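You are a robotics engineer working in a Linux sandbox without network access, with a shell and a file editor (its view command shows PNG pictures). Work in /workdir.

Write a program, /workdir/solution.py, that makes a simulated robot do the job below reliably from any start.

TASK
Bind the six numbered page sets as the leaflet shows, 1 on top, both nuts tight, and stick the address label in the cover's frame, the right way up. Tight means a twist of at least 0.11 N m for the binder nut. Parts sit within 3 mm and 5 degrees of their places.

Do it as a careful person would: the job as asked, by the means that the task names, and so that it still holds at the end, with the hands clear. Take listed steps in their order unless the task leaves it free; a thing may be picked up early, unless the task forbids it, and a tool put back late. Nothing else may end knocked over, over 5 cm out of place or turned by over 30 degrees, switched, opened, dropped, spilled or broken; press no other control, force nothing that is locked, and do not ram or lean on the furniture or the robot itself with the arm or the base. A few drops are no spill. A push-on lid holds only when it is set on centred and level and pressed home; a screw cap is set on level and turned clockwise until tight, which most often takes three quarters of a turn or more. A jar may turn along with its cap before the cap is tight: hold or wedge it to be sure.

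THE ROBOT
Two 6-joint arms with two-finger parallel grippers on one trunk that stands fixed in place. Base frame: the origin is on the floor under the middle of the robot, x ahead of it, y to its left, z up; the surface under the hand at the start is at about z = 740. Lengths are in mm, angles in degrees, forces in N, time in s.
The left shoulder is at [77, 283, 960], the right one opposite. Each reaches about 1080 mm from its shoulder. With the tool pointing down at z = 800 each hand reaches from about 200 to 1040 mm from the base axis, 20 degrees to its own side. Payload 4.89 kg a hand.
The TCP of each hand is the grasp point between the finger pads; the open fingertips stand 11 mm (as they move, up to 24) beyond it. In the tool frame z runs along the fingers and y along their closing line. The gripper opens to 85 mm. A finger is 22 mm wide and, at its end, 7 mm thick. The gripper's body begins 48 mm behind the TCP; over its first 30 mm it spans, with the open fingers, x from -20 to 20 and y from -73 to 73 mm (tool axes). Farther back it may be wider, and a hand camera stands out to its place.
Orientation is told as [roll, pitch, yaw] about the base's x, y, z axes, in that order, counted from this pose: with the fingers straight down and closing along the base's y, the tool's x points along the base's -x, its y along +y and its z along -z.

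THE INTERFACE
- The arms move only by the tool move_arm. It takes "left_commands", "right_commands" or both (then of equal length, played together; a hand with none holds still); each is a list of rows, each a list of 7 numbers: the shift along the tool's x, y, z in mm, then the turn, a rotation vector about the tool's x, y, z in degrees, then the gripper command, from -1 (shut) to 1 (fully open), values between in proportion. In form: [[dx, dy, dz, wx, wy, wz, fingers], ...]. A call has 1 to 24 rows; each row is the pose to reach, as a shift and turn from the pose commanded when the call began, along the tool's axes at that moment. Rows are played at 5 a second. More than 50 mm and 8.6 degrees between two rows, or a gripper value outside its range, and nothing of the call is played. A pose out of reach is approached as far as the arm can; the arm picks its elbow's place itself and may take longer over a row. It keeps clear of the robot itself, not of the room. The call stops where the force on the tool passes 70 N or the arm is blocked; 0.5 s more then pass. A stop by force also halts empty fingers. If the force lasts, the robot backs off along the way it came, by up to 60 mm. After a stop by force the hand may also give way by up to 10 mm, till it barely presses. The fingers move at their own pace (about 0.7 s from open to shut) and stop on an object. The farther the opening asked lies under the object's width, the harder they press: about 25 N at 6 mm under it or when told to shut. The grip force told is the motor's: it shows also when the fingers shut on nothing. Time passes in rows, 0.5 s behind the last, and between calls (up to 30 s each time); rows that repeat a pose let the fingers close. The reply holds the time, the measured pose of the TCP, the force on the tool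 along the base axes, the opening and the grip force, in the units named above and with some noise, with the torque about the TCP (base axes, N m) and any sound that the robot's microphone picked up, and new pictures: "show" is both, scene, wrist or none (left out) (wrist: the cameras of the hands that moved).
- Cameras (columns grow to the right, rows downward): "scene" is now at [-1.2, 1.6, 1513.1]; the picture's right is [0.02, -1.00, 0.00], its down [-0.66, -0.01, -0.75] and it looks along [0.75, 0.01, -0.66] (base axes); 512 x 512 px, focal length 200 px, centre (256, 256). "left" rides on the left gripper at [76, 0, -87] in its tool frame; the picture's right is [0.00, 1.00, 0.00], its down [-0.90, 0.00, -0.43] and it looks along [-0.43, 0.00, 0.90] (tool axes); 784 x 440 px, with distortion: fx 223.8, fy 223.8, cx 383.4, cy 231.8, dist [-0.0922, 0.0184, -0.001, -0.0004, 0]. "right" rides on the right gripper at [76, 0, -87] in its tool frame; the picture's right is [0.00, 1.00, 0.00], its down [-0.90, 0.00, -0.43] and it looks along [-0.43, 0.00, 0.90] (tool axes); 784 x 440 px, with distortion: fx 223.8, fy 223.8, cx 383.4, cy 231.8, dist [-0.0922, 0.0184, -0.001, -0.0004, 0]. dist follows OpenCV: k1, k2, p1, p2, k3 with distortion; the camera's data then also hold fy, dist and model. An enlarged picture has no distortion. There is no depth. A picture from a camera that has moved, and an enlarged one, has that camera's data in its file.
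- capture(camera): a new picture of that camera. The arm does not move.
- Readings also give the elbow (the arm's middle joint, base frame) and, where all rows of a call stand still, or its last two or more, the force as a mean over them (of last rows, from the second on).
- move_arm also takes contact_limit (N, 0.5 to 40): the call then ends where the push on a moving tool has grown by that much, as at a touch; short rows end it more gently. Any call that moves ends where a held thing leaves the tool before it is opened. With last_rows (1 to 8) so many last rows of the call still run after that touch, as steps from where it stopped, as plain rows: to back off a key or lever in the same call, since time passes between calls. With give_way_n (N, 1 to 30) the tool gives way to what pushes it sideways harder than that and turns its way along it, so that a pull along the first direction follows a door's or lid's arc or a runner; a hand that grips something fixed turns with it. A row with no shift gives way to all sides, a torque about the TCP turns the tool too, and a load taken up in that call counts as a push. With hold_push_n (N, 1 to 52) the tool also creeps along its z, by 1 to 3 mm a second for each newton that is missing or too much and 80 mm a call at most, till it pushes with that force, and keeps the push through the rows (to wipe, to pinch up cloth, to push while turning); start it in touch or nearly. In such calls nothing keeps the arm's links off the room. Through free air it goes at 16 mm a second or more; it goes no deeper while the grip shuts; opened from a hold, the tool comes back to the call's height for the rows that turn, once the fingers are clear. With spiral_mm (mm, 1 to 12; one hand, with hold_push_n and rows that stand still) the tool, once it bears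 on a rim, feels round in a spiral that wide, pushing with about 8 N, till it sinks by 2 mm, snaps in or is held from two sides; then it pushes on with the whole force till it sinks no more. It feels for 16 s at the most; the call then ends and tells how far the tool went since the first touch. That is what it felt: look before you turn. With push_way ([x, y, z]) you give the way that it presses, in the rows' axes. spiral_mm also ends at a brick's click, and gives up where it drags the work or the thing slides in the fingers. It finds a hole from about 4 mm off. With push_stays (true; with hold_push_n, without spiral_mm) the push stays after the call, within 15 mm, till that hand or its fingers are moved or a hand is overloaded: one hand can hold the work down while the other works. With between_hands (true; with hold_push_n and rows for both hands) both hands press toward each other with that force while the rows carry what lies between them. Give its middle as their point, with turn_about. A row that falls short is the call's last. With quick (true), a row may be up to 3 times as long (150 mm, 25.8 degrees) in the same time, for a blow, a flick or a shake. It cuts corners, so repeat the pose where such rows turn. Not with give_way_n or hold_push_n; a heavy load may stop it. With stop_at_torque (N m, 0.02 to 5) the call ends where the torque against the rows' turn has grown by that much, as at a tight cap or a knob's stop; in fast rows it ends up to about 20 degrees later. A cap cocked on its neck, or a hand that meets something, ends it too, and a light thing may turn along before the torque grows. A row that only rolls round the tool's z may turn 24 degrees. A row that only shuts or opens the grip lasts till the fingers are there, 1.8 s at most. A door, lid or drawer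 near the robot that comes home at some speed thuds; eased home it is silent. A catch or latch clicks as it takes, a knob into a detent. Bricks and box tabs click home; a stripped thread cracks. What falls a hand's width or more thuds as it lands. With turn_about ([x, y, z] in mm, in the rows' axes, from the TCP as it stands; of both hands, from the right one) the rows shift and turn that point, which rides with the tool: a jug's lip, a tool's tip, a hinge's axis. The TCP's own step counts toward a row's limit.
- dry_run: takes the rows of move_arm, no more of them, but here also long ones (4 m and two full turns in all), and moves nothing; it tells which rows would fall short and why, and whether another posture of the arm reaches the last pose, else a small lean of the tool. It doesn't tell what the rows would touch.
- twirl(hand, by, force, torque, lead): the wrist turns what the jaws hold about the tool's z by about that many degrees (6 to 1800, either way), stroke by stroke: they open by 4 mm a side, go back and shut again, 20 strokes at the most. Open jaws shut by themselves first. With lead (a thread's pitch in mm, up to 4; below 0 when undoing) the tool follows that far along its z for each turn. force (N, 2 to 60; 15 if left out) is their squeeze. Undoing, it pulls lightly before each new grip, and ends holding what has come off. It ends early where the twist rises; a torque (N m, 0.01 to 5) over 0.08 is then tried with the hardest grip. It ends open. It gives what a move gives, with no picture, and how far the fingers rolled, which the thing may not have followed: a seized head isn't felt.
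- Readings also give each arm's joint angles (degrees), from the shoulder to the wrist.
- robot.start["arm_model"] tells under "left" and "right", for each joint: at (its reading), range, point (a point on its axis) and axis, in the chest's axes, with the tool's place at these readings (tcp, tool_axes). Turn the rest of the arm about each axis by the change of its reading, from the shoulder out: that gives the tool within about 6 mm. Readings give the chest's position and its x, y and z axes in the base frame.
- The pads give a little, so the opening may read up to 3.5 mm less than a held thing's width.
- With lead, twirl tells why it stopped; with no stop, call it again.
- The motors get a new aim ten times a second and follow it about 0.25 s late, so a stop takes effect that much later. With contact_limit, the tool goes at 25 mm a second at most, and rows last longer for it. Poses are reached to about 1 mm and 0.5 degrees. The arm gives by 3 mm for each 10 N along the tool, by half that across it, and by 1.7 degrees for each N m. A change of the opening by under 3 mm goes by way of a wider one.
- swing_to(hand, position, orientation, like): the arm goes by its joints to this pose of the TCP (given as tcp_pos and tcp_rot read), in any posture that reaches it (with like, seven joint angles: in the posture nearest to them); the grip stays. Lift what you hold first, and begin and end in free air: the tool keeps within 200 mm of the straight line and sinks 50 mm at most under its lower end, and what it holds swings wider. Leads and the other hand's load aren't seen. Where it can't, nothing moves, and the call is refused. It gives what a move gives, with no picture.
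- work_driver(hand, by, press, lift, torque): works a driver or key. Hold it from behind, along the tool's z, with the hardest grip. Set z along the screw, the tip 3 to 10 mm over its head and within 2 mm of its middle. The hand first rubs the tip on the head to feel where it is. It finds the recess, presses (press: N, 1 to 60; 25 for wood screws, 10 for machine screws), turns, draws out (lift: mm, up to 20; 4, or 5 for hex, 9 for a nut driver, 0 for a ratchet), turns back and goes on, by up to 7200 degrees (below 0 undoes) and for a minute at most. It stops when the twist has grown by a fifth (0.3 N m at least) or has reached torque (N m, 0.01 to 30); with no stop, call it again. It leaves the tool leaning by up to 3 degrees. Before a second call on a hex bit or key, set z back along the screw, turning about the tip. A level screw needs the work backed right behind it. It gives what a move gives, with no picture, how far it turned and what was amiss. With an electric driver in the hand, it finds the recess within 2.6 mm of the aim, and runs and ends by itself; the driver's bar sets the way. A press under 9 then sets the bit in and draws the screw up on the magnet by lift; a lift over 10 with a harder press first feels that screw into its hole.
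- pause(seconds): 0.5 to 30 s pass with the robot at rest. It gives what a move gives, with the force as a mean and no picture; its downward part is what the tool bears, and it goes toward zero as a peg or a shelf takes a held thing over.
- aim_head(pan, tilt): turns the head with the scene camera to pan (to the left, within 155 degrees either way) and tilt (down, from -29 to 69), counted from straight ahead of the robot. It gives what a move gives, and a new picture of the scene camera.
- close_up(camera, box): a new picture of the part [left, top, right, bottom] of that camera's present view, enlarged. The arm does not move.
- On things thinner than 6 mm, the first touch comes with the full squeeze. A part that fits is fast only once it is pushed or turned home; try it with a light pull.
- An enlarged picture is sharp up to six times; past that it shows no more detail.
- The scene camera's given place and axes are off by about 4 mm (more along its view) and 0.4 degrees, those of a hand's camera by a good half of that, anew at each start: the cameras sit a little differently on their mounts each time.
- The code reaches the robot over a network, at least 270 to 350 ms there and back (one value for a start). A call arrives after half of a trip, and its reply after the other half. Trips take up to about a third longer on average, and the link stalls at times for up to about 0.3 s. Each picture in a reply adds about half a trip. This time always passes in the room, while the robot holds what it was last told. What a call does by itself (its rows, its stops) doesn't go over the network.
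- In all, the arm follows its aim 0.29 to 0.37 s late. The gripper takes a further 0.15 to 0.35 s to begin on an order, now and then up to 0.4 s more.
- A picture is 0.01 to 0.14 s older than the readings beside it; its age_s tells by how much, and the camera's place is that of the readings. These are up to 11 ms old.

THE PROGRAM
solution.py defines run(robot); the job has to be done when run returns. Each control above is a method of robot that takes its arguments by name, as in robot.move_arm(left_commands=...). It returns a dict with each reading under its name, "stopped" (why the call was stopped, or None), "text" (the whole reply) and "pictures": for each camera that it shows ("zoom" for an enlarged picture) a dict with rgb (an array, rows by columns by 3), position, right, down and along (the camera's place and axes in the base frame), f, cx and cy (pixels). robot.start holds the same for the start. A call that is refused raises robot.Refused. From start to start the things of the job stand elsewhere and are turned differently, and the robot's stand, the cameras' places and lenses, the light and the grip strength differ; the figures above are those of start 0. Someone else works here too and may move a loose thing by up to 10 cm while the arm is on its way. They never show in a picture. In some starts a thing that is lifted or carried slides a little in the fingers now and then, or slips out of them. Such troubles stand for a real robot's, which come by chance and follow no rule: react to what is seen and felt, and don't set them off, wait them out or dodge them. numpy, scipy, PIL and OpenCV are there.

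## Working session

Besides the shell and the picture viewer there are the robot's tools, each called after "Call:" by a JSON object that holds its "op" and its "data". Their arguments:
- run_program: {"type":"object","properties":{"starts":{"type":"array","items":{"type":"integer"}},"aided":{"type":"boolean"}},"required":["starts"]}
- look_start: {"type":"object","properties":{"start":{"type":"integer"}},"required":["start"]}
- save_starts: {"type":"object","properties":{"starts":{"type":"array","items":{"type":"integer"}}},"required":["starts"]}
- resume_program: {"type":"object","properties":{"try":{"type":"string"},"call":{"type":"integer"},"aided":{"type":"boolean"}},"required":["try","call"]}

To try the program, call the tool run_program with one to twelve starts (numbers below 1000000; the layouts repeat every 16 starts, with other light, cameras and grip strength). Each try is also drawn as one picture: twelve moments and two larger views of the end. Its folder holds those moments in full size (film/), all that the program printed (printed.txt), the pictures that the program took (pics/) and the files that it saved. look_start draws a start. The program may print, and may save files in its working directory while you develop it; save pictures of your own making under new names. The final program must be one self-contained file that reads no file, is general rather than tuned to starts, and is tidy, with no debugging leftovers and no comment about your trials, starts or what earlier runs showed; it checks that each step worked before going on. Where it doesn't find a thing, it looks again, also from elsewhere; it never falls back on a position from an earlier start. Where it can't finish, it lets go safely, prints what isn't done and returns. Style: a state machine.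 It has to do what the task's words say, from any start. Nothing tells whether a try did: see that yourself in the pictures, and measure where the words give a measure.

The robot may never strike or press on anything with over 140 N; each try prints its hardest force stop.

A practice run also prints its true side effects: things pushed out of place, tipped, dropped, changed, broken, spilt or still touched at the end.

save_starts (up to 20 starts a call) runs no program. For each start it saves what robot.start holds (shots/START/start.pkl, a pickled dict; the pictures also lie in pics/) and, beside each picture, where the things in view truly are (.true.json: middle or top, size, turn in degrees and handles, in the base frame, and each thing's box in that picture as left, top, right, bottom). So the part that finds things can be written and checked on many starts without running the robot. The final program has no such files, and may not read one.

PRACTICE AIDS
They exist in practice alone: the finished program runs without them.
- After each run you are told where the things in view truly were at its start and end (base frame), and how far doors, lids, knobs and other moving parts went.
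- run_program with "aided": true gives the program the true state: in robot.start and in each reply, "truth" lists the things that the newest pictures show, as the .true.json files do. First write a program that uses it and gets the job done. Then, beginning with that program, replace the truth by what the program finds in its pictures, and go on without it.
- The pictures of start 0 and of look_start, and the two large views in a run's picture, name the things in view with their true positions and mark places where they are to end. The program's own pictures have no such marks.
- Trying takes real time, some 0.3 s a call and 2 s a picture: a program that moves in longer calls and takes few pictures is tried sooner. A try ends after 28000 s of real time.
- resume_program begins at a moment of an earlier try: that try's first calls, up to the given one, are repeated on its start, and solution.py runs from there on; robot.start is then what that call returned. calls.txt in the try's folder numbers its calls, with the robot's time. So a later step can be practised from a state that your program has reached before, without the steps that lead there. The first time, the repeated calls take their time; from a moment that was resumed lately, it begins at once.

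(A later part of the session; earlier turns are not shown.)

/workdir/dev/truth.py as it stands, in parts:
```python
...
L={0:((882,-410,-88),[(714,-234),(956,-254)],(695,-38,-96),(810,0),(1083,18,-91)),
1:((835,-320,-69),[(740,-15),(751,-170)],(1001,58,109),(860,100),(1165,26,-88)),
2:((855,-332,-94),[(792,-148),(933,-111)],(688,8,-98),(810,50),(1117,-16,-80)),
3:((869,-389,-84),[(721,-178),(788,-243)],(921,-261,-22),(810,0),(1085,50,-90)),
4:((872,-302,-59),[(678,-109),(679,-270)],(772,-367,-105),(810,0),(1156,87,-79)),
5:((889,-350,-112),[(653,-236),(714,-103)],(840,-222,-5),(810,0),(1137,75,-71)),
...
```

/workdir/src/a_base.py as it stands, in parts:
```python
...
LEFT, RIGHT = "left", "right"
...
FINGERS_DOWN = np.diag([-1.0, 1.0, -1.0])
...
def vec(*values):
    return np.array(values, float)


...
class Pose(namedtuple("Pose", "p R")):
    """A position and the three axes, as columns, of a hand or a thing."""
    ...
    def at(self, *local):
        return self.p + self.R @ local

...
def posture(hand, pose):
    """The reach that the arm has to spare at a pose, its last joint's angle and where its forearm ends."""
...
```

```bash
cd /workdir; sed -n 480,945p src/d_job.py
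```

```text
                room = min(rig.room(rows, kind.opening), rig.room(rows, 0, spheres_at(grip.inverse(), kind)) + 5)
                if room > best_room:
                    best, best_room = Grasp(hand, grip, ways[0], headings[0]), room
            if best_room > 2 * margin:
                break
        return best

    def drag_paths(self, kind, part):
        """Shifts that slide a part into the open: back from the binder, along it, then any way."""
        if part.p[2] > BACK_COVER:
            yield np.array([0 * X, -45 * X])
            return
        spheres, boxes = spheres_at(level(), kind) * (1, 1, 1, 0.8), self.rig.obstacles.values()
        paths = [np.cumsum([0 * X, back * X, aside * Y, length * turn(Z, angle) @ X], axis=0)
                 for back, aside, length, angle in itertools.product(
                     (0, 55), span(512, 64), (70, 110, 150), range(0, 360, 20))]
        paths.sort(key=lambda path: np.linalg.norm(np.diff(path, axis=0), axis=1).sum()
                   + 10 * max(880, min(norm((part.p + path[-1] - shoulder)[:2]) for shoulder in SHOULDER.values())))
        least = min(5, clearance([part], spheres, boxes) - 1)
        for path in paths:
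            places = [part.moved(shift) for shift in polyline(path)]
            if (spheres_at(places[-1], kind)[:, 0].min() > self.posts.p[0] - TABLE_EDGE + 35
                    and clearance(places[-1:], spheres, boxes) > 20 and clearance(places, spheres, boxes) > least):
                yield path

    def presses(self, kind, part, least):
        """The hands and poses that can put shut fingertips on top of a part."""
        spots = sorted((0.94 * sphere[0] for sphere in kind.spheres), key=abs)
        for tilt, along, hand, aside, spin in itertools.product(
                range(12, 62, 8), spots, (RIGHT, LEFT), (0, -25, 25, -55, 55, -85, 85), (90, 180)):
            point = part.at(along, 0, NUT_WIDTH if self.nut_tilt == 90 else kind.thick)
            press = pressing(point, tool_axes(outward(hand, point) + aside, tilt, spin))
            if self.can_reach(hand, press) and self.rig.room(approach(hand, press), 0) > least:
                yield hand, press

    def plan_drag(self, kind, part):
        """The hand, its pose on the part, and shifts that bring the part within reach or at least nearer."""
        def drags(least):
            presses = list(self.presses(kind, part, least))
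            for path in self.drag_paths(kind, part):
                shifts = polyline([*path, path[-1] + 40 * Z])
                for hand, press in presses:
                    if (all(self.can_reach(hand, press.moved(shift)) for shift in path[::-1])
                            and self.rig.room([press.moved(shift) for shift in shifts], 0) > least):
                        yield hand, press, path[1:]
                        break

        nearer = []
        for drag in itertools.chain(*[itertools.islice(drags(least), 20) for least in (8, 1)]):
            if self.plan_pick(kind, part.moved(drag[2][-1])):
                return drag
            nearer.append(drag)
        if not nearer:
            raise Setback(f"the {kind.name} is out of reach")
        return nearer[0]

    def drag(self, kind, part):
        """Slide a part that cannot be pinched where it lies, with the fingertips on top of it."""
        rig = self.rig
        hand, press, shifts = self.plan_drag(kind, part)
        NOTE("drag", hand, press.p, shifts)
        ways = approach(hand, press)
        rig.park(other(hand))
        rig.opening[hand] = 0.0
        rig.travel(hand, ways[4])
        rig.move(hand, ways[3], ways[2], ways[1], press.moved(7 * Z))
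        if rig.touch(hand, press.moved(-7.5 * Z), 3) is None:
            raise Setback(f"the {kind.name} is not under the fingertips")
        rig.wipe(hand, [rig.aim[hand].moved(shift) for shift in shifts], 6)
        rig.move(hand, within_reach(hand, rig.aim[hand].moved(40 * Z)))

    def take_hold(self, hand, kind):
        """Shut the fingers on a part. Returns their opening."""
        if abs(self.rig.fingers(hand, 0) - kind.width + 0.8) > 2.5:
            raise Setback(f"the {kind.name} is not between the fingers")
        return self.rig.width(hand)

    def find_grasp(self, kind):
        """Find a part, and bring it within reach if need be. Returns a way to pinch it."""
        for _ in range(4):
            part = self.locate(kind)
            grasp = self.plan_pick(kind, part)
            if grasp:
                return grasp
            self.drag(kind, part)
        raise Setback(f"the {kind.name} is still out of reach")

    def pinch_part(self, kind):
        rig = self.rig
        if not next(self.labels(), None):
            raise Setback("the label feeder is not in sight")
        grasp = self.find_grasp(kind)
        hand, ways = grasp.hand, approach(grasp.hand, grasp.pick)
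        rig.park(other(hand))
        rig.opening[hand] = kind.opening
        rig.travel(hand, ways[4])
        rig.move(hand, ways[3], ways[2])
        part = grasp.pick @ grasp.grip.inverse()
        plain_to_see = self.nut_tilt != 90 and part.p[2] < BACK_COVER
        seen = self.measure(kind, hand, part, 25) if plain_to_see else part
        if not seen or norm(seen.p - part.p) > 8 or norm(turn_vector(part.R.T @ seen.R)) > 8:
            raise Setback(f"the {kind.name} has been moved")
        ways = approach(hand, seen @ grasp.grip)
        rig.move(hand, ways[1])
        if (rig.touch(hand, ways[0], 6, step=5) or 0) > 3:
            for name, side in FINGER_MARKS.items():
                rig.obstacles[name] = Box(ways[0] @ level(0, side * (kind.opening / 2 + 6), 20), vec(11, 4, 4))
            raise Setback("the fingers came down on something")
        self.take_hold(hand, kind)
        rig.obstacles = {name: box for name, box in rig.obstacles.items() if name not in FINGER_MARKS}
        too_high = (rig.pose(hand) @ grasp.grip.inverse()).p[2] - part.p[2]
        self.grasp = grasp._replace(grip=grasp.grip.moved(too_high * Z), pick=ways[0])

    def lift(self):
        hand, _, pick, _ = self.grasp
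        self.rig.move(hand, *approach(hand, pick)[1:], step=30)

    def lower_on(self, kind, goal, grip, least, most=math.inf):
        """Lower the part in hand over the post tips, so that it sinks by an amount between least and most."""
        rig, hand = self.rig, self.grasp.hand

        def sunk():
            NOTE("sunk", POST_TOP - (rig.pose(hand) @ grip.inverse()).p[2], (rig.pose(hand) @ grip.inverse()).p - goal.p)
            return POST_TOP - (rig.pose(hand) @ grip.inverse()).p[2]

        hover = goal.at_height(POST_TOP + 4) @ grip
        rig.move(hand, hover.moved(5 * Z))
        rig.settle(hand, hover, grip.inverse().p)
        rig.lower(hand, least + 9.2, 4, step=2)
        if sunk() < 1.8:
            rig.feel_for_hole(hand)
        if not least < sunk() < most:
            lowest = rig.aim[hand]
            comes_off = rig.touch(hand, lowest.moved((sunk() + 8) * Z), 2.5, step=2) is None
            if comes_off:
                raise Setback(f"the {kind.name} does not go over the post")
            rig.move(hand, lowest, step=2)

    def let_go(self, kind):
        rig, hand = self.rig, self.grasp.hand
        rig.fingers(hand, kind.opening)
        self.grasp = None
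        rig.move(hand, *corridor(hand, rig.aim[hand])[1:3])

    # ------------------------------------------------------------ clamp bar

    def bar_grip(self):
        """The grip on the bar in hand, as its holes show it; or None."""
        rig = self.rig
        hand, grip = self.grasp[:2]
        face = rig.pose(hand) @ grip.inverse() @ level(z=BAR_THICK, yaw=-90)
        holes = find_holes(rig.look(hand, face.p, 55), face, 14, 2)
        NOTE("bar in hand", holes and face.inverse().at(*holes.p), holes and holes.yaw - face.yaw)
        return holes and (holes @ level(z=-BAR_THICK, yaw=90)).inverse() @ rig.pose(hand)

    def pick_bar(self):
        self.pinch_part(CLAMP_BAR)
        grip = self.bar_grip()
        if not grip or norm(grip.p - self.grasp.grip.p) > 7:
            self.grasp = None
            raise Setback("the bar is not held by its middle")
        self.lift()
        return self.set_bar

    def set_bar(self):
        rig = self.rig
        hand, grip, _, heading = self.grasp
        beside = (self.seat(CLAMP_BAR, heading) @ grip).moved(self.posts.R @ vec(-60, 0, 26))
        rig.travel(hand, corridor(hand, beside)[2], spheres_at(grip.inverse(), CLAMP_BAR))
        rig.move(hand, beside)
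        grip = self.bar_grip()
        if not grip:
            raise Setback("the bar's holes are not in sight")
        seat = self.seat(CLAMP_BAR, self.posts.yaw + 90 * np.sign(math.sin(math.radians(heading - self.posts.yaw))))
        self.lower_on(CLAMP_BAR, seat, grip, POST_TOP - COVER_TOP - 2.7)
        self.let_go(CLAMP_BAR)
        top = seat.moved(BAR_THICK * Z)
        picture = rig.look(hand, top.p, 75)
        hit = find(picture, BAR_ON_COVER, top, 10, span(4, 1))[0]
        NOTE("bar on", hit.score, hit.pose.p - top.p, hit.pose.yaw - top.yaw)
        if hit.score < 0.5 or norm(hit.pose.p - top.p) > 6:
            raise Setback("the bar does not lie on the cover")
        self.follow_posts(picture)
        self.bar_on = True
        return self.check_post

    # ------------------------------------------------------------ nuts

    def check_post(self):
        """See whether the post that is being worked on is bare or has its nut, and where it now stands."""
        rig, side = self.rig, self.side()
        post = self.posts @ level(0, side * POST_ASIDE)
        rig.visit(RIGHT, self.posts.p, *WATCHING)
        picture = rig.look(RIGHT, post.p, 30)
        nut = find_nut_on_post(picture, post.at_height(nut_height(self.turned.get(side, 0)) + NUT_THICK))
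        seen = nut or find_post_tip(picture, post, 7)
        if seen:
            self.set_posts(self.posts.moved((seen.p - post.p) * (1, 1, 0)))
        if not nut:
            self.turned.pop(side, None)
            self.loose = []
        elif side not in self.turned:
            self.loose = [side, -side, side] if self.turned else [side]     # tightening one nut eases the other
            self.turned[side] = 0.0
        return self.turn_nut if nut else self.pick_nut

    def pick_nut(self):
        self.pinch_part(BINDER_NUT)
        self.lift()
        return self.next_step()

    def plan_rolls(self):
        """Where to put down the nut in hand, and the hand and the heading with which it can be rolled over there."""
        rig = self.rig
        carrier, grip, pick, _ = self.grasp

        def feasible(hand, poses):
            return all(self.can_reach(hand, pose) for pose in poses) and rig.room(poses, BINDER_NUT.opening) > 12

        for aside, ahead in itertools.product(sorted(span(400, 80), key=abs), (-130, -170, -210)):
            point = self.posts.at_height(TABLE).at(ahead, aside, 0)
            for hand, heading in itertools.product((RIGHT, LEFT), range(0, 360, 15)):
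                place = level(*point, heading + 180 if self.nut_tilt == 90 else (pick @ grip.inverse()).yaw)
                if (feasible(hand, [rolling(point + up * Z, heading, tilt) for up in (10, 70) for tilt in ROLL_TILTS])
                        and feasible(carrier, corridor(carrier, place @ grip))):
                    if find(rig.look("scene", point, 200), NUT, place.moved(9 * Z), 50)[0].score < BINDER_NUT.least:
                        return place, hand, heading
                    break
        raise Setback("there is no room to turn the nut over")

    def right_nut(self):
        """Put a nut that is not upright down in the open, and roll it onto its collar, a quarter turn at a time."""
        rig = self.rig
        carrier, grip = self.grasp[:2]
        rig.park(carrier)
        place, hand, heading = self.plan_rolls()
        NOTE("rolls", place.p, place.yaw, hand, heading)
        ways = corridor(carrier, place @ grip)
        rig.travel(carrier, ways[3], spheres_at(grip.inverse(), BINDER_NUT))
        rig.move(carrier, ways[2], ways[1])
        self.put_down(carrier)
        rig.move(carrier, *ways[1:4])
        rig.park(other(hand))
        rig.opening[hand] = BINDER_NUT.opening
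        rig.travel(hand, rolling(place.p + 70 * Z, heading, ROLL_TILTS[0]))
        for back, height in ((3, 14.5),) if self.nut_tilt == 90 else ((0, 10), (6.5, 14.5)):
            point = level(*place.p, heading).at(-back, 0, height)
            rig.move(hand, rolling(point + 14 * Z, heading, ROLL_TILTS[0]))
            rig.touch(hand, rolling(point, heading, ROLL_TILTS[0]), 5)
            self.take_hold(hand, BINDER_NUT)
            rig.move(hand, *[rolling(point + 30 * Z, heading, tilt) for tilt in ROLL_TILTS])
            self.put_down(hand)
            rig.move(hand, *[rolling(point + 60 * Z, heading, tilt) for tilt in ROLL_TILTS[::-1]])
        return self.pick_nut

    def put_down(self, hand):
        """Lower the nut in a hand until it meets the table, and let go."""
        self.rig.lower(hand, 40, 3)
        self.rig.fingers(hand, BINDER_NUT.opening)
        self.grasp = None

    def gauge_nut(self, seat):
        """Rest the nut's collar on the post's tip and look at its hole, to learn the grip."""
        rig = self.rig
        hand, grip = self.grasp[:2]
        resting = seat.at_height(POST_TOP) @ grip @ level(0, 4)
        rig.travel(hand, corridor(hand, resting)[2], spheres_at(grip.inverse(), BINDER_NUT))
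        rig.move(hand, resting.moved(20 * Z))
        rig.settle(hand, resting.moved(9 * Z), grip.inverse().p)
        rig.lower(hand, 18, 3, step=2)
        deeper = resting.p[2] - rig.pose(hand).p[2]
        rig.shift(hand, 4 * Z)
        picture = rig.look(hand, (rig.pose(hand) @ grip.inverse()).at(0, 0, NUT_THICK), 25)
        top = rig.pose(hand) @ grip.inverse() @ level(z=NUT_THICK)
        hole = find(picture, NUT_HOLE, top.moved(deeper * Z), 8)[0]
        NOTE("nut in hand", deeper, hole.score, top.inverse().at(*hole.pose.p))
        if hole.score < 0.4 or norm(hole.pose.p - top.p) > 6:
            rig.move(hand, resting.moved(15 * Z), resting.moved(vec(-65, 0, 15)))
            self.put_down(hand)
            raise Setback("the nut sat badly in the fingers, and now lies on the cover")
        return (hole.pose @ level(z=-NUT_THICK)).inverse() @ rig.pose(hand)

    def set_nut(self):
        seat, depth = self.seat(BINDER_NUT, self.grasp.heading), POST_TOP - NUT_START
        self.lower_on(BINDER_NUT, seat, self.gauge_nut(seat), depth - 1.2, depth + 3)
        self.let_go(BINDER_NUT)
        return self.check_post

    def plan_strokes(self, post):
        """The hand, its grip and the headings between which it turns the nut, whole eighths of a turn apart."""
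        hands = sorted((RIGHT, LEFT), key=lambda hand: norm(self.rig.pose(hand).p - post))
        for tilt, hand in itertools.product((0, 8, 14, 20, 26, 32), hands):
            middle, grip = outward(hand, post), pinch(tilt, 0)
            for half in (112.5, 90, 67.5):
                poses = [level(*post[:2], NUT_START, middle + aside) @ grip for aside in span(half, 15)]
                if (all(reachable(hand, pose, 8) for pose in poses)
                        and self.rig.room([pose.moved(20 * Z) for pose in poses], BINDER_NUT.opening) > 8):
                    return hand, grip, middle + half, middle - half
        raise Setback("no hand can turn the nut")

    def turn_nut(self):
        """Turn a nut briskly while it runs free, then in small steps with the twist measured."""
        rig, side = self.rig, self.side()
        post = self.seat(BINDER_NUT, 0).p
        hand, grip, first, last = self.plan_strokes(post)

        def holding(heading, ahead=0.0):
            return level(*post[:2], nut_height(self.turned[side] + ahead), heading) @ grip

        def screw(start, end, **options):
            """Returns the heading reached."""
            rows = route(hand, rig.aim[hand], [holding(angle, start - angle) for angle in stages(start, end, 8)])
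            if rig.play(hand, rows + rows[-1:] * 2, **options):
                middle = (start + end) / 2
                end = middle + (level(yaw=-middle) @ rig.pose(hand) @ grip.inverse()).yaw
            self.turned[side] += start - end
            return end

        rig.park(other(hand))
        rig.opening[hand] = BINDER_NUT.opening
        ways = corridor(hand, holding(first))
        rig.travel(hand, ways[2])
        rig.move(hand, ways[1])
        rig.move(hand, ways[0], step=8, rest=3)
        heading, narrowest, greatest = first, self.take_hold(hand, BINDER_NUT), 0.0
        easy_steps = 0 if self.turned[side] else 3
        for _ in range(70):
            if heading <= last:
                rig.fingers(hand, BINDER_NUT.opening)
                rig.follow(hand, [holding(angle) for angle in stages(last, first, 22) + [first] * 3], quick=True)
                heading, narrowest = first, self.take_hold(hand, BINDER_NUT)
            if easy_steps >= 3:
                heading = screw(heading, last, stop_at_torque=0.09)
                easy_steps = 0 if rig.now["stopped"] else 3
                continue
            heading = screw(heading, max(last, heading - 5))
            twist = rig.twist(hand, post)
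            NOTE("creep", side, self.turned[side], twist)
            greatest, narrowest = max(greatest, twist), min(narrowest, rig.width(hand))
            riding_over_corners = rig.width(hand) > narrowest + 1.2
            if greatest >= (TIGHT if riding_over_corners else WELL_TIGHT):
                break
            easy_steps = easy_steps + 1 if abs(twist) < TIGHT / 2 and not riding_over_corners else 0
        else:
            raise Setback("the nut does not get tight")
        rig.fingers(hand, BINDER_NUT.opening)
        rig.move(hand, *corridor(hand, rig.aim[hand])[1:3])
        self.loose.pop(0)
        return self.next_step()

    # ------------------------------------------------------------ label

    def fingertips(self, *point):
        """The left hand's pose with its shut fingertips at a point over the frame."""
        for tilt in range(12, 45, 3):
            axes = tool_axes(outward(LEFT, self.frame.p), tilt, -90)
            if reachable(LEFT, Pose(self.frame.at(30, -42, 20) - FINGERTIP * axes[:, 2], axes), 8):
                break
        return pressing(self.frame.at(*point), axes)

    def watch_frame(self):
        """Have the left hand look down on the cover, and measure the frame. Returns the picture."""
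        rig = self.rig
        guess = (self.posts @ level(-FRAME_AHEAD)).at_height(COVER_TOP)
        rig.opening[LEFT] = 85.0
        rig.travel(LEFT, rig.viewpoint(LEFT, guess.p, -150, 215, 18))
        picture = rig.look(LEFT, guess.p, 70)
        frame = find(picture, FRAME, guess, 10, span(4, 0.5))[0]
        NOTE("frame", frame.score, frame.pose.p - guess.p, frame.pose.yaw - guess.yaw)
        if frame.score < 0.4:
            raise Setback("the frame is not in sight")
        self.frame = frame.pose
        return picture

    def locate_label(self):
        """Search for the label, make sure of it with a close look and learn its print."""
        rig = self.rig
        for guess in self.labels():
            if rig.visit(RIGHT, guess.p, 90, 210, 15):
                rough = find(rig.look(RIGHT, guess.p, 130), LABEL, guess, 110, span(45, 3))[0]
                picture = rig.look(RIGHT, rough.pose.p, 70)
                exact = find(picture, LABEL_EDGES, rough.pose, 8, span(5, 0.5))[0]
                NOTE("label", rough.score, exact.score, exact.pose.p, exact.pose.yaw)
                if rough.score > 0.55 and exact.score > 0.35:
                    self.set_feeder(exact.pose)
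                    self.print = printed(picture, exact.pose)
                    return exact.pose
        raise Setback("the label is not to be found")

    def peel_label(self):
        rig = self.rig
        label, grip = self.locate_label(), label_grip(67)
        rig.opening[RIGHT] = 24.0
        rig.travel(RIGHT, label @ level(-70, 0, 90) @ grip)
        rig.move(RIGHT, label @ level(-55, 0, 45) @ grip)
        again = find(rig.look(RIGHT, label.p, 60), self.print, label, 10, span(4, 1))[0]
        NOTE("label again", again.score, again.pose.p - label.p, again.pose.yaw - label.yaw)
        if again.score < 0.45 or norm(again.pose.p - label.p) > 7:
            raise Setback("the feeder has been moved")
        rig.move(RIGHT, label @ level(-45) @ grip)
        if rig.touch(RIGHT, label @ grip, 5, step=5) is not None:
            raise Setback("the fingers met something at the feeder")
        rig.fingers(RIGHT, 0)
        self.grasp = Grasp(RIGHT, label_grip(72), label @ grip, self.posts.yaw)
        peeling = [label @ Pose(vec(0, -10, rise), turn(X, -roll)) @ level(0, 10) @ grip
                   for roll, rise in ((4, 0), (8, 0), (12, 0), (14, 2), (14, 5), (14, 10), (12, 20), (0, 70))]
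        rig.move(RIGHT, *peeling, step=5)
        return self.lay_label

    def lay_label(self):
        """Lay the label's free end in the frame, pin it with the other hand and draw the fingers out."""
        rig = self.rig
        self.watch_frame()
        frame, grip = self.frame, self.grasp.grip
        wanted = frame @ level(0.4, 0.4, 1.5)
        aim = wanted @ level(z=8.5)
        rig.move(RIGHT, aim @ level(-70, -60, 60) @ grip, aim @ level(z=36) @ grip)
        for _ in range(5):
            rig.move(RIGHT, aim @ grip, step=6)
            label = find(rig.look(LEFT, frame.p, 70), self.print, wanted, 22, span(15, 0.5))[0]
            NOTE("print", label.score, frame.inverse().at(*label.pose.p), label.pose.yaw - frame.yaw)
            if label.score < 0.45:
                self.grasp = None
                raise Setback("the label is not in the fingers")
            if norm(label.pose.p - wanted.p) < 1.0 and abs(label.pose.yaw - wanted.yaw) < 1.6:
                break
            aim = wanted @ label.pose.inverse() @ aim
        rig.opening[LEFT] = 0.0
        rig.move(LEFT, within_reach(LEFT, self.fingertips(6, 35, 70)), self.fingertips(6, 20, 16))
        if rig.lower(LEFT, 22, 3) is None:
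            raise Setback("the fingertips do not meet the label")
        rig.play(LEFT, [rig.aim[LEFT]] * 8, push_stays=True, **rig.pushing(LEFT, 20))
        rig.fingers(RIGHT, 5)
        self.grasp, self.label_laid = None, True
        rig.shift(RIGHT, frame.R @ vec(-11, -26, 0), step=1.2)
        rig.move(RIGHT, rig.aim[RIGHT] @ level(z=-50), (rig.aim[RIGHT] @ level(z=-100)).moved(vec(0, -100, 60)))
        return self.press_label

    def press_label(self):
        rig = self.rig
        rig.opening[LEFT] = 0.0
        for aside in (20, 0, -20, -39, 39):
            rig.let_up(LEFT)
            rig.move(LEFT, *[self.fingertips(-24, aside, z) for z in (9, 2)], step=15)
            rig.wipe(LEFT, [self.fingertips(27, aside, 0)], 6)
        rig.let_up(LEFT)
        rig.move(LEFT, within_reach(LEFT, self.fingertips(0, 35, 70)))
        return self.inspect

    def inspect(self):
        picture = self.watch_frame()
        label = find(picture, self.print, self.frame.moved(0.3 * Z), 10, span(8, 0.5))[0]
        NOTE("end", label.score, self.frame.inverse().at(*label.pose.p), label.pose.yaw - self.frame.yaw)
        if label.score < 0.45:
            raise Setback("the label does not lie flat in the frame")
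        self.label_on = norm(label.pose.p - self.frame.p) < 3 and abs(label.pose.yaw - self.frame.yaw) < 5
        if not self.label_on:
            print("The label is stuck off the frame's middle.")
        return self.finish


def run(robot):
    Job(robot).run()
```

```bash
cd /workdir; cat dev/mc_plan.py dev/mock.py dev/ed.py; cat src/z_dev.py; ls runs | tail -14
```

```text
from mkjob import *
import time
def NOTE(*a): pass
rng=np.random.default_rng(1)
runs={int(r.split('start')[1])%16:r.split('/')[-1] for pat in('048','051','058','067') for r in sorted(glob.glob(f'/workdir/runs/{pat}_*')) if __import__('os').path.exists(r+'/states.txt') and "'set_bar'" in open(r+'/states.txt').read()}
what=sys.argv[1]; N=int(sys.argv[2]); tot=Counter()
for n in sorted(runs):
    j=job_at(runs[n],'set_bar'); rig=j.rig; lab,nuts,bar,B,lf=L[n]; j.loose=[]; j.turned={}
    for k in range(N):
        kind=CLAMP_BAR if what=='bar' else BINDER_NUT; j.nut_tilt=0
        j.turned={-1:0} if k%2 else {}
        for _ in range(200):
            d=rng.uniform(40,100)*turn(Z,rng.uniform(0,360))@X
            part=(level(*bar[:2],TABLE,bar[2]) if what=='bar' else level(*nuts[k%2],TABLE,rng.uniform(0,360))).moved(d)
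            if clearance([part],spheres_at(level(),kind)*(1,1,1,.9),rig.obstacles.values())>8 and spheres_at(part,kind)[:,0].min()>j.posts.p[0]-TABLE_EDGE+20: break
        if what=='cover':
            part=(j.posts@level(-rng.uniform(23,130),rng.uniform(-90,90),0,rng.uniform(0,360))).at_height(COVER_TOP); rig.obstacles["stack"] = block(j.posts, 14, -154, 107, COVER_TOP - 11, 795)
        if what in('cover','tumbled'): j.nut_tilt=int(rng.choice([90,180]))
        p0=part; t=time.time(); res='still'; hist=[]
        try:
            for i in range(6):
                g=j.plan_pick(kind,part)
                if g:
                    res='ok%d'%i; tot['tilt%d'%round(math.degrees(math.acos(min(1,-g.grip.R[2,2]))))]+=1
                    if j.nut_tilt:
                        j.grasp=g; rig.look=lambda *a:None; Job.plan_rolls.__globals__['find']=lambda *a:[Hit(0,None)]; j.plan_rolls()
                    break
                hand,press,sh=j.plan_drag(kind,part); part=part.moved(sh[-1]); hist.append((hand[0],part.p[:2].round().tolist()))
        except Setback as e: res=str(e)
        tot[res]+=1
        if not res.startswith('ok') or time.time()-t>25: print(n,p0.p.round(),round(p0.yaw),j.nut_tilt,res,hist[:3],round(time.time()-t),flush=True)
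print(what,len(runs),sorted(tot.items()))
import os,sys,time,pickle,inspect as insp
exec(''.join(open('/workdir/src/'+f).read() for f in('a_base.py','b_vision.py','c_rig.py','d_job.py')))
from truth import *
np.set_printoptions(precision=0,suppress=True,linewidth=200)
def NOTE(*a): pass
def state():
    return [f.function for f in insp.stack(0) if f.function in STATES_][0]
STATES_='survey check_post calibrate pick_sheet thread_sheet check_sheet find_feeder pick_bar set_bar pick_nut right_nut set_nut turn_nut peel_label lay_label press_label inspect recover finish'.split()
class Mock:
    class Refused(Exception): pass
    def __init__(s,n):
        s.start=pickle.load(open('/workdir/shots/%d/start.pkl'%n,'rb')); s.r={k:v for k,v in s.start.items() if k!='pictures'}; s.r['stopped']=None
        s.drag=np.zeros(3); s.t=0; s.strokes=0; s.worst={}; s.n=n; s.calls=0; s.looks=0; s.z=0
    def flag(s,kind,v):
        k=(state(),kind); s.worst[k]=min(s.worst.get(k,1e9),round(v))
    def move_arm(s,left_commands=None,right_commands=None,**o):
        h=LEFT if left_commands else RIGHT; rows=left_commands or right_commands; rig=s.job.rig; st=state()
        assert 1<=len(rows)<=24
        p0=rig.pose(h); prev=p0; k=3 if o.get('quick') else 1
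        O=rig.pose(other(h)); so=hand_spheres(rig.opening[other(h)]); co=O.p+so[:,:3]@O.R.T
        for r in rows:
            p=p0@Pose(vec(*r[:3]),turn(vec(*r[3:6]),1)); d=prev.inverse()@p; tv=turn_vector(d.R)
            if norm(d.p)>50*k or (norm(tv)>8.6*k): s.flag('ROWLIMIT',-norm(tv))
            sp,j7,_=posture(h,p)
            if sp<3: s.flag('reach',sp)
            if abs(j7)>173: s.flag('spin',175-abs(j7))
            op=(r[6]+1)*42.5
            for name,b in rig.obstacles.items():
                if st in('pick_sheet',) and name=='rack' or st in('thread_sheet','pick_sheet','set_bar','set_nut','turn_nut','lay_label','press_label') and name in('stack','posts') or st=='peel_label' and name=='label': sph=hand_spheres(op); sph=sph[sph[:,3]>10]
                else: sph=hand_spheres(op)
                g=b.gap(p.p+sph[:,:3]@p.R.T,sph[:,3])
                if g<6: s.flag(name,g)
            w=p.at(0,0,-242); ww=w-SHOULDER[h]; sw=math.atan2(ww[1],ww[0])-math.asin(WRIST_ASIDE[h]/max(norm(ww[:2]),200)); ac=vec(-math.sin(sw),math.cos(sw),0); lk=np.cross(ac,p.R[:,2]); lk/=norm(lk)
            if (w+100*lk)[2]-40-740<30: s.flag('wrist1',(w+100*lk)[2]-780)
            sph=hand_spheres(op); c=p.p+sph[:,:3]@p.R.T
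            g=(np.linalg.norm(c[:,None]-co[None],axis=2)-sph[:,3][:,None]-so[:,3][None]).min()
            if g<25: s.flag('HANDS',g)
            prev=p
        s.t+=len(rows)*0.2+1; s.calls+=1
        s.r[h+'_tcp_pos']=list(p.p); s.r[h+'_tcp_rot']=list(Rotation.from_matrix(p.R@FINGERS_DOWN).as_euler('xyz',degrees=True))
        w={'pick_sheet':2.3,'thread_sheet':2.3,'pick_bar':17.7,'set_bar':17.7,'pick_nut':23,'right_nut':23,'set_nut':23,'turn_nut':23}.get(st,0.3)
        s.r[h+'_width']=max(op,w) if op<1 else op; s.r['stopped']=None
        if 'contact_limit' in o and 'settle' not in [f.function for f in insp.stack(0)] and (st in('set_nut','set_bar','lay_label') and p0.p[2]-p.p[2]>9 or st.startswith('pick') and o['contact_limit']==3): s.r['stopped']='touch'
        if s.r['stopped'] and 'gauge_nut' in [f.function for f in insp.stack(0)]: s.r[h+'_tcp_pos'][2]+=9
        elif s.r['stopped'] and st=='set_nut': s.r[h+'_tcp_pos'][2]+=4
        if 'hold_push_n' in o and st.startswith('pick'): s.drag+=p.p-p0.p
        s.r['text']=''
        s.r[h+'_contact_force']=[0,0,0]; s.r[h+'_ft_torque']=[0,0,0]
        if 'stop_at_torque' in o:
            s.strokes+=1
            if s.strokes%10==0:
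                s.r['stopped']='torque'; s.z=1; s.r[h+'_tcp_pos']=list(p0.p); s.r[h+'_tcp_rot']=list(Rotation.from_matrix(p0.R@FINGERS_DOWN).as_euler('xyz',degrees=True))
        if op>1: s.z=0
        if s.z or st=='turn_nut' and op<1 and s.job.turned[s.job.side()]>2100: s.r[h+'_ft_torque']=[0,0,0.3]
        return dict(s.r)
    def pause(s,seconds): return dict(s.r)
    def aim_head(s,**k): return dict(s.r,pictures={'scene':s.start['pictures']['scene']})
    def close_up(s,camera,box):
        s.looks+=1; s.t+=0.6
        return {'pictures':{'zoom':dict(s.start['pictures'][camera],rgb=np.zeros((20,20,3),np.uint8))}}
def run1(n):
    global find_nut_on_post,find_nut,find,find_holes,find_post_tips,find_rack,fit_mount
    lab,nuts,bar,B,lf=L[n]; m=Mock(n); j=m.job=Job(m)
    def find(pic,shape,plane,reach,angles=(0,),count=1):
        z=plane.p[2]
        if shape is BINDER: return [Hit(1,level(*B,z))]
        if shape is LEAFLET: return [Hit(1,level(lf[0],lf[1],740,lf[2]+90)@level(-90+float(os.environ.get('LEAF',0))))]
        if shape is BAR and count>1: return [Hit(2,level(bar[0],bar[1],z,bar[2]).moved(m.drag))]
        if shape is NUT and count>1: return [Hit(2,level(*m.righted.get(len(j.turned),nuts[len(j.turned)]),z))]
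        if reach==(62,104):
            c=eval(os.environ.get('COVER','None'))
            return [Hit(2,(j.posts@level(*c)).at_height(z).moved(m.drag*(c[0]>-30)))] if c and not j.turned and not m.righted else [Hit(0,plane)]
        if shape is NUT and reach==50: return [Hit(0,plane)]
        if shape is LABEL and count>1: return [Hit(2,level(lab[0],lab[1],z,lab[2]+90))]
        return [Hit(2,plane)]
    TILT=int(os.environ.get('TILT',0)); m.righted={}
    def find_nut(pic,top):
        return (0 if len(j.turned) in m.righted else TILT), top
    _pr=j.plan_rolls
    def plan_rolls():
        r=_pr(); m.righted[len(j.turned)]=r[0].p[:2]; return r
    j.plan_rolls=plan_rolls
    m.set=0
    _lg=j.let_go
    def let_go(k): m.set+=k is BINDER_NUT; _lg(k)
    j.let_go=let_go
    find_nut_on_post=lambda pic,top: top if j.loose or m.set>len(j.turned) else None
    find_holes=lambda pic,plane,*a:plane
    find_post_tips=lambda pic,posts,*a:[posts.at(0,-40,0),posts.at(0,40,0)]
    find_rack=lambda *a:(level(B[0]-120,B[1]+290,800),[3,1,4,0,5,2,6])
    fit_mount=lambda s,p:(level(),p)
    if os.environ.get('PERCH'):
        def pick_sheet():
            k=j.sheets_on; j.find_perch(); cam=j.rig.pose(LEFT).at(*CAMERA_AT)-j.in_rack().p
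            if k in(1,4,6): print(k,cam.round(),end=' ')
            j.perch=((-8,2,40),[16,22,34,20,45,20,20][k]); return j.retrieve_sheet()
        j.pick_sheet=pick_sheet; j.pick_bar=lambda:None
    t=time.time(); j.run()
    print(n,m.drag,'t',round(m.t),'calls',m.calls,'looks',m.looks,'cpu',round(time.time()-t),m.worst)
if __name__=='__main__':
    for n in map(int,sys.argv[1:]) if sys.argv[1:] else range(16): run1(n)
def sub(p,pairs):
    p='/workdir/src/'+p
    s=open(p).read()
    for a,b in pairs:
        if isinstance(a,tuple):
            assert s.count(a[0])==1,(p,a,s.count(a[0]))
            i=s.index(a[0]); j=s.index(a[1],i) if a[1] else len(s); s=s[:i]+b+s[j:]
        else:
            assert s.count(a)==1,(p,a,s.count(a)); s=s.replace(a,b)
    open(p,'w').write(s)


# ---- dev tail
import pickle, traceback, base64
np.set_printoptions(precision=2, suppress=True, linewidth=200)
LOG = open('log.txt', 'w')
NCALL = [0]
def NOTE(*a):
    print('   #', *[round(v, 3) if isinstance(v, float) else v for v in a], file=LOG, flush=True)
_call = Rig.call
def call(self, control, **kw):
    r = _call(self, control, **kw)
    NCALL[0] += 1
    if r.get('time', 0) > 2300: raise SystemExit('too long')
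    hs = [h for h in (LEFT, RIGHT) if h + '_commands' in kw]
    if hs:
        h = hs[0]
        print(NCALL[0], r['time'], h[0], len(kw[h + '_commands']), r[h + '_tcp_pos'], r[h + '_tcp_rot'], 'F', r[h + '_contact_force'], 'T', r[h + '_ft_torque'], 'w', r[h + '_width'], r[h + '_finger_force'],
              (r['stopped'] or '')[:110], *[l for l in r['text'].split('\n') if 'sound' in l.lower() or 'microphone' in l.lower()], file=LOG, flush=True)
    else:
        print(NCALL[0], r.get('time'), control, kw.get('camera', ''), *([r[kw['camera'] + k] for k in ('_tcp_pos', '_tcp_rot')] if kw.get('camera', 'scene') != 'scene' else []), file=LOG, flush=True)
    for t in self.now.pop('truth', []) if self.now is not self.robot.start else []:
        TRUTH[t['name'], t['centre'][2] > 825] = t
        key = (t['name'], tuple(t['centre']), t['yaw'], t['tilt'])
        if key not in SEEN:
            SEEN.add(key); print('      T', *key, t['foot_top_z'], file=LOG, flush=True)
    return r
SEEN = set()
TRUTH = {}
Rig.call = call
def wrap(name):
    f = getattr(Job, name)
    def g(self):
        print('==', name, 'after call', NCALL[0], file=LOG, flush=True)
        d = {k: v for k, v in self.__dict__.items() if k not in ('rig', 'print')}
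        r = {k: v for k, v in self.rig.__dict__.items() if k not in ('robot', 'now', 'lens')}
        r['lens'] = {c: {k: (v if k != 'rgb' else v.shape) for k, v in l.items()} for c, l in self.rig.lens.items()}
        with np.printoptions(precision=6, threshold=99999, linewidth=99999):
            print(NCALL[0], repr((name, d, r)).replace('\n', ' '), file=open('states.txt', 'a'))
        try:
            return f(self)
        except Setback as e:
            print('!! SETBACK', name, e, file=LOG, flush=True); raise
    g.__name__ = name
    setattr(Job, name, g)
for n in STATES if 'STATES' in globals() else 'recover finish survey calibrate find_sheet pick_sheet thread_sheet check_sheet find_feeder pick_bar set_bar check_post pick_nut right_nut set_nut turn_nut peel_label lay_label press_label inspect'.split():
    if hasattr(Job, n): wrap(n)
array = np.array
float32 = np.float32
RESUME = None
def run(robot):
    if RESUME:
        robot.start = {**robot.pause(seconds=0.5), 'pictures': {}}
    job = Job(robot)
    if RESUME:
        NCALL[0], (name, d, r) = RESUME
        NCALL[0] += 1
        for l in r['lens'].values(): l['rgb'] = np.zeros(l['rgb'], np.uint8)
        job.__dict__.update(d); job.rig.__dict__.update(r)
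        job.survey = getattr(job, name)
    job.run()
067_start270
067_start49
068_start2003
068_start2011
068_start2012
068_start2013
068_start2014
068_start2015
068_start2016
068_start2017
068_start250
068_start263
068_start267
068_start49
```

```bash
cd /workdir; grep -n "drag\|SETBACK\|blocked" runs/068_start49/log.txt | cut -c1-260 | head -30; cat dev/mkjob.py; ls runs/068_start49 runs/068_start49/film; cat runs/068_start49/printed.txt | cut -c1-400 | head
```

```text
389:   # drag right [1013.89   -9.48  770.77] [[   0.      0.      0.  ]
413:   # drag right [1039.74 -194.2   774.91] [[   0.      0.      0.  ]
423:205 410.5 r 24 [988.5, -477.1, 775.1] [0.0, 27.9, -141.3] F [-0.8, 0.3, -0.6] T [0.05, 0.01, -0.03] w 0.0 23.0 stopped in row 12 (right hand): the arm was blocked (forearm on something outside); the commanded pose is now 
425:!! SETBACK pick_bar stopped in row 12 (right hand): the arm was blocked (forearm on something outside); the commanded pose is now the measured one
428:207 414.1 r 9 [974.1, -476.5, 798.9] [-0.4, 27.6, -141.0] F [-0.2, -0.6, 0.0] T [0.01, 0.02, 0.02] w 0.0 23.4 stopped in row 5 (right hand): the arm was blocked (forearm on something outside); the commanded pose is now t
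429:!! SETBACK recover stopped in row 5 (right hand): the arm was blocked (forearm on something outside); the commanded pose is now the measured one
432:209 417.6 r 9 [960.3, -476.8, 822.7] [-0.8, 27.2, -140.6] F [-0.1, 0.5, -0.3] T [0.01, 0.01, -0.02] w 0.0 23.6 stopped in row 5 (right hand): the arm was blocked (forearm on something outside); the commanded pose is now t
433:!! SETBACK recover stopped in row 5 (right hand): the arm was blocked (forearm on something outside); the commanded pose is now the measured one
436:211 420.9 r 8 [952.0, -477.2, 843.6] [-0.6, 27.1, -140.1] F [1.2, -4.7, -0.7] T [0.41, 0.04, 0.15] w 0.0 22.3 stopped in row 4 (right hand): the arm was blocked (forearm on something outside); the commanded pose is now t
437:!! SETBACK recover stopped in row 4 (right hand): the arm was blocked (forearm on something outside); the commanded pose is now the measured one
440:213 424.5 r 9 [940.5, -476.4, 866.5] [-1.0, 27.0, -139.6] F [0.5, -0.4, -0.7] T [-0.01, 0.01, -0.03] w 0.0 23.4 stopped in row 5 (right hand): the arm was blocked (forearm on something outside); the commanded pose is now t
441:!! SETBACK recover stopped in row 5 (right hand): the arm was blocked (forearm on something outside); the commanded pose is now the measured one
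444:215 427.8 r 8 [930.9, -476.2, 885.0] [-1.1, 26.9, -139.3] F [0.6, 0.2, 0.5] T [0.03, 0.02, 0.0] w 0.0 23.7 stopped in row 4 (right hand): the arm was blocked (forearm on something outside); the commanded pose is now t
445:!! SETBACK recover stopped in row 4 (right hand): the arm was blocked (forearm on something outside); the commanded pose is now the measured one
448:217 431.1 r 8 [921.1, -476.6, 900.9] [-1.3, 26.6, -139.0] F [-0.3, -0.6, -0.8] T [0.03, 0.02, 0.04] w 0.0 23.1 stopped in row 4 (right hand): the arm was blocked; the commanded pose is now the measured one
449:!! SETBACK recover stopped in row 4 (right hand): the arm was blocked; the commanded pose is now the measured one
452:219 434.4 r 8 [910.5, -475.7, 921.4] [-1.7, 26.5, -138.6] F [-0.1, 0.1, 0.5] T [-0.03, 0.0, -0.03] w 0.0 23.5 stopped in row 4 (right hand): the arm was blocked; the commanded pose is now the measured one
453:!! SETBACK recover stopped in row 4 (right hand): the arm was blocked; the commanded pose is now the measured one
456:221 437.8 r 9 [901.4, -475.6, 938.0] [-1.9, 26.2, -138.2] F [0.4, 0.3, 0.2] T [0.02, -0.01, -0.01] w 0.0 23.4 stopped in row 5 (right hand): the arm was blocked; the commanded pose is now the measured one
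457:!! SETBACK recover stopped in row 5 (right hand): the arm was blocked; the commanded pose is now the measured one
460:223 441.1 r 8 [895.2, -475.4, 952.0] [-2.2, 26.0, -137.9] F [-0.1, 0.1, 0.2] T [-0.01, 0.0, 0.0] w 0.0 23.7 stopped in row 4 (right hand): the arm was blocked; the commanded pose is now the measured one
461:!! SETBACK recover stopped in row 4 (right hand): the arm was blocked; the commanded pose is now the measured one
from off import *
def job_at(run,name,k=0):
    _,n,d,r=[s for s in states(run) if s[1]==name][k]
    j=Job.__new__(Job); j.__dict__.update(d); j.rig=Rig.__new__(Rig); j.rig.__dict__.update(r); return j
runs/068_start49:
calls.txt
film
film.png
log.txt
pics
printed.txt
solution.py
states.txt

runs/068_start49/film:
00_0s.png
01_26s.png
02_52s.png
03_78s.png
04_102s.png
05_129s.png
06_156s.png
07_194s.png
08_242s.png
09_303s.png
10_380s.png
11_446s.png
pick_bar: stopped in row 12 (right hand): the arm was blocked (forearm on something outside); the commanded pose is now the measured one
recover: stopped in row 5 (right hand): the arm was blocked (forearm on something outside); the commanded pose is now the measured one
recover: stopped in row 5 (right hand): the arm was blocked (forearm on something outside); the commanded pose is now the measured one
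recover: stopped in row 4 (right hand): the arm was blocked (forearm on something outside); the commanded pose is now the measured one
recover: stopped in row 5 (right hand): the arm was blocked (forearm on something outside); the commanded pose is now the measured one
recover: stopped in row 4 (right hand): the arm was blocked (forearm on something outside); the commanded pose is now the measured one
recover: stopped in row 4 (right hand): the arm was blocked; the commanded pose is now the measured one
recover: stopped in row 4 (right hand): the arm was blocked; the commanded pose is now the measured one
recover: stopped in row 5 (right hand): the arm was blocked; the commanded pose is now the measured one
recover: stopped in row 4 (right hand): the arm was blocked; the commanded pose is now the measured one
```

```bash
cd /workdir; cat dev/truth.py; cd dev; python3 -c "
from truth import *
for n in range(16): print(n, L[n])"
```

```text
import glob
# layout: label, nuts, bar, binder, leaflet
L={0:((882,-410,-88),[(714,-234),(956,-254)],(695,-38,-96),(810,0),(1083,18,-91)),
1:((835,-320,-69),[(740,-15),(751,-170)],(1001,58,109),(860,100),(1165,26,-88)),
2:((855,-332,-94),[(792,-148),(933,-111)],(688,8,-98),(810,50),(1117,-16,-80)),
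3:((869,-389,-84),[(721,-178),(788,-243)],(921,-261,-22),(810,0),(1085,50,-90)),
4:((872,-302,-59),[(678,-109),(679,-270)],(772,-367,-105),(810,0),(1156,87,-79)),
5:((889,-350,-112),[(653,-236),(714,-103)],(840,-222,-5),(810,0),(1137,75,-71)),
6:((810,-345,-94),[(826,-108),(849,-242)],(864,-174,7),(810,50),(1105,98,-106)),
7:((771,-290,-98),[(726,-78),(778,-123)],(705,33,58),(810,50),(1032,-91,-96)),
8:((851,-256,-104),[(722,-109),(889,-136)],(683,-249,-51),(810,50),(1099,-66,-87)),
9:((874,-375,-105),[(752,-391),(816,-231)],(712,-232,72),(810,0),(1115,-70,-109)),
10:((743,-595,-75),[(765,-377),(843,-450)],(931,-78,104),(810,-200),(1147,-293,-85)),
11:((751,-423,-68),[(722,-148),(788,-271)],(940,-258,-20),(860,-50),(1203,7,-101)),
12:((876,-253,-89),[(715,-287),(832,-223)],(752,-115,1),(810,50),(1054,141,-90)),
13:((786,-387,-98),[(846,-174),(850,-261)],(656,-106,-123),(810,0),(1092,68,-85)),
14:((724,-498,-78),[(702,-345),(807,-263)],(945,-340,67),(860,-100),(1165,-19,-70)),
15:((847,-417,-75),[(771,-440),(771,-378)],(707,-574,-107),(810,-100),(1118,-41,-109))}
SURV={int(d.split('start')[1])%16:sorted(glob.glob(d+'/pics/*zoom.png')) for d in glob.glob('/workdir/runs/024_*')+glob.glob('/workdir/runs/025_*')}
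0 ((882, -410, -88), [(714, -234), (956, -254)], (695, -38, -96), (810, 0), (1083, 18, -91))
1 ((835, -320, -69), [(740, -15), (751, -170)], (1001, 58, 109), (860, 100), (1165, 26, -88))
2 ((855, -332, -94), [(792, -148), (933, -111)], (688, 8, -98), (810, 50), (1117, -16, -80))
3 ((869, -389, -84), [(721, -178), (788, -243)], (921, -261, -22), (810, 0), (1085, 50, -90))
4 ((872, -302, -59), [(678, -109), (679, -270)], (772, -367, -105), (810, 0), (1156, 87, -79))
5 ((889, -350, -112), [(653, -236), (714, -103)], (840, -222, -5), (810, 0), (1137, 75, -71))
6 ((810, -345, -94), [(826, -108), (849, -242)], (864, -174, 7), (810, 50), (1105, 98, -106))
7 ((771, -290, -98), [(726, -78), (778, -123)], (705, 33, 58), (810, 50), (1032, -91, -96))
8 ((851, -256, -104), [(722, -109), (889, -136)], (683, -249, -51), (810, 50), (1099, -66, -87))
9 ((874, -375, -105), [(752, -391), (816, -231)], (712, -232, 72), (810, 0), (1115, -70, -109))
10 ((743, -595, -75), [(765, -377), (843, -450)], (931, -78, 104), (810, -200), (1147, -293, -85))
11 ((751, -423, -68), [(722, -148), (788, -271)], (940, -258, -20), (860, -50), (1203, 7, -101))
12 ((876, -253, -89), [(715, -287), (832, -223)], (752, -115, 1), (810, 50), (1054, 141, -90))
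13 ((786, -387, -98), [(846, -174), (850, -261)], (656, -106, -123), (810, 0), (1092, 68, -85))
14 ((724, -498, -78), [(702, -345), (807, -263)], (945, -340, 67), (860, -100), (1165, -19, -70))
15 ((847, -417, -75), [(771, -440), (771, -378)], (707, -574, -107), (810, -100), (1118, -41, -109))
```

```bash
cd /workdir; sed -n 370,426p runs/068_start49/log.txt | cut -c1-200; cd dev; timeout 100 python3 -c "
from mkjob import *
p=Pose(vec(988.5,-477.1,775.1),Rotation.from_euler('xyz',[0,27.9,-141.3],degrees=True).as_matrix()@FINGERS_DOWN)
print(posture(RIGHT,p), p.at(0,0,-242))
p=Pose(vec(895.2, -475.4, 952.0),Rotation.from_euler('xyz',[-2.2, 26.0, -137.9],degrees=True).as_matrix()@FINGERS_DOWN)
print(posture(RIGHT,p), p.at(0,0,-242))
"
```

```text
171 307.4 close_up scene
   # candidate 1.321 [1082.64 -113.75  746.3 ] -87.0
172 316.9 r 17 [1022.9, -130.7, 851.8] [16.0, 25.5, -129.6] F [0.0, -0.4, 0.1] T [0.0, 0.01, 0.04] w 85.4 0.0 
173 318.3 pause 
174 318.3 close_up right [1022.9, -130.7, 851.8] [16.0, 25.5, -129.6]
   # clamp bar 0.841 [1080.44 -118.04  747.  ]
175 324.4 r 19 [1022.6, -131.1, 850.8] [0.1, -27.0, 16.7] F [0.3, 0.6, -0.2] T [-0.01, 0.02, -0.02] w 85.4 0.0 
176 325.7 pause 
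177 325.7 close_up right [1022.6, -131.2, 850.5] [0.1, -27.0, 16.7]
   # clamp bar 1.34 [1078.35 -114.34  747.  ]
178 330.7 r 17 [559.4, -419.7, 1220.0] [-0.2, -0.2, 0.3] F [-0.1, -0.3, -0.4] T [0.04, -0.01, 0.02] w 85.4 0.0 
179 336.7 l 21 [930.3, 124.7, 1026.3] [12.3, 20.3, -168.4] F [-0.7, 0.2, -0.7] T [-0.01, 0.02, 0.03] w 85.1 0.1 
180 338.0 pause 
181 338.0 close_up left [930.3, 124.6, 1026.3] [12.3, 20.3, -168.4]
   # candidate 1.972 [1001.21   55.09  746.3 ] -72.0
182 340.4 l 4 [947.8, 86.0, 893.2] [14.3, 23.4, -168.5] F [-0.7, -0.5, 0.2] T [0.04, -0.01, 0.01] w 85.1 0.1 
183 341.7 pause 
184 341.7 close_up left [947.9, 86.3, 893.0] [14.3, 23.3, -168.5]
   # clamp bar 1.955 [1001.95   56.3   747.  ]
   # drag right [1013.89   -9.48  770.77] [[   0.      0.      0.  ]
 [   0.    -64.      0.  ]
 [  26.05 -211.72    0.  ]]
185 351.3 l 21 [560.4, 419.5, 1220.5] [0.0, 0.1, -0.2] F [0.8, -0.2, 0.8] T [0.03, -0.01, 0.02] w 85.1 0.1 
186 356.8 r 18 [979.6, -50.5, 919.7] [-43.7, -0.2, 138.6] F [0.4, 0.4, -0.6] T [-0.02, -0.04, 0.04] w 0.0 21.3 
187 359.0 r 6 [1013.6, -10.2, 776.5] [-43.6, -0.2, 138.6] F [-0.1, 0.4, -0.7] T [0.01, -0.01, 0.0] w 0.0 21.0 
188 361.0 r 5 [1014.3, -10.0, 769.3] [-44.0, 0.2, 138.6] F [0.1, 0.8, 0.0] T [-0.01, -0.02, -0.03] w 0.0 21.7 stopped in row 5 (right hand): the force on the tool changed by as much as was asked; the 
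      T clamp bar (1002.0, 58.0, 744.0) 109.0 0 [740.0, 749.0]
189 366.8 r 24 [1023.5, -126.1, 769.1] [-44.4, 0.0, 138.6] F [-0.4, 1.2, 6.3] T [0.07, -0.05, -0.01] w 0.0 20.8 
      T clamp bar (1011.0, -58.0, 744.0) 109.0 0 [740.0, 749.0]
190 370.9 r 16 [1039.9, -222.0, 769.2] [-44.0, 0.1, 138.7] F [-1.2, 2.2, 6.4] T [0.11, -0.02, 0.03] w 0.0 21.4 
      T clamp bar (1027.0, -154.0, 744.0) 109.0 0 [740.0, 749.0]
191 372.9 r 1 [1040.7, -222.6, 804.2] [-43.7, 0.0, 138.6] F [-0.3, 0.5, -0.1] T [-0.05, -0.01, 0.01] w 0.0 22.1 
      T clamp bar (1027.0, -155.0, 744.0) 109.0 0 [740.0, 749.0]
192 378.5 r 23 [559.2, -418.0, 1220.9] [0.2, 0.0, -0.1] F [1.0, 0.1, -0.8] T [-0.02, 0.0, 0.01] w 0.0 21.4 
193 378.5 close_up scene
194 378.5 close_up scene
195 378.5 close_up scene
196 378.5 close_up scene
   # candidate 1.924 [1031.82 -155.59  746.3 ] -69.0
197 386.2 r 17 [978.5, -169.1, 857.0] [14.2, 23.1, -131.9] F [0.3, -0.5, 0.3] T [0.01, 0.0, 0.02] w 85.0 0.1 
198 387.5 pause 
199 387.5 close_up right [978.6, -169.2, 857.1] [14.2, 23.1, -131.9]
   # clamp bar 1.962 [1027.1  -154.18  747.  ]
   # drag right [1039.74 -194.2   774.91] [[   0.      0.      0.  ]
 [   0.   -256.      0.  ]
 [-114.91 -352.42    0.  ]]
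200 392.1 r 3 [1015.1, -212.6, 924.3] [0.2, 28.1, -141.9] F [-0.4, 0.3, 0.0] T [0.02, -0.01, -0.04] w 0.0 23.1 
201 394.0 r 5 [1039.1, -194.4, 782.3] [-0.1, 27.8, -142.0] F [0.6, -0.3, -0.1] T [0.01, -0.03, 0.01] w 0.0 23.4 
202 395.8 r 5 [1040.1, -193.5, 775.1] [-0.1, 27.8, -142.0] F [0.5, -0.3, 0.1] T [-0.03, 0.01, -0.04] w 0.0 23.0 stopped in row 5 (right hand): the force on the tool changed by as much as was asked; th
203 401.6 r 24 [1039.7, -311.7, 775.0] [0.0, 28.1, -141.9] F [-1.7, 1.4, 6.0] T [0.02, 0.0, 0.01] w 0.0 18.8 
      T clamp bar (1027.0, -273.0, 744.0) 109.0 0 [740.0, 749.0]
204 407.3 r 24 [1035.0, -453.9, 775.2] [0.1, 28.1, -141.9] F [1.3, 1.4, 6.6] T [0.03, -0.06, 0.0] w 0.0 19.6 
      T clamp bar (1022.0, -415.0, 744.0) 109.0 0 [740.0, 749.0]
205 410.5 r 24 [988.5, -477.1, 775.1] [0.0, 27.9, -141.3] F [-0.8, 0.3, -0.6] T [0.05, 0.01, -0.03] w 0.0 23.0 stopped in row 12 (right hand): the arm was blocked (forearm on something outside); the c
      T clamp bar (977.0, -438.0, 744.0) 109.0 0 [740.0, 749.0]
!! SETBACK pick_bar stopped in row 12 (right hand): the arm was blocked (forearm on something outside); the commanded pose is now the measured one
== recover after call 205
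(73.79683777365369, 126.9051719978268, array([ 767.91, -646.31,  960.87])) [ 900.12 -547.9   988.97]
(125.7724751948731, 119.80653285261597, array([ 684.84, -645.97, 1150.55])) [ 822.77 -553.36 1169.35]
```

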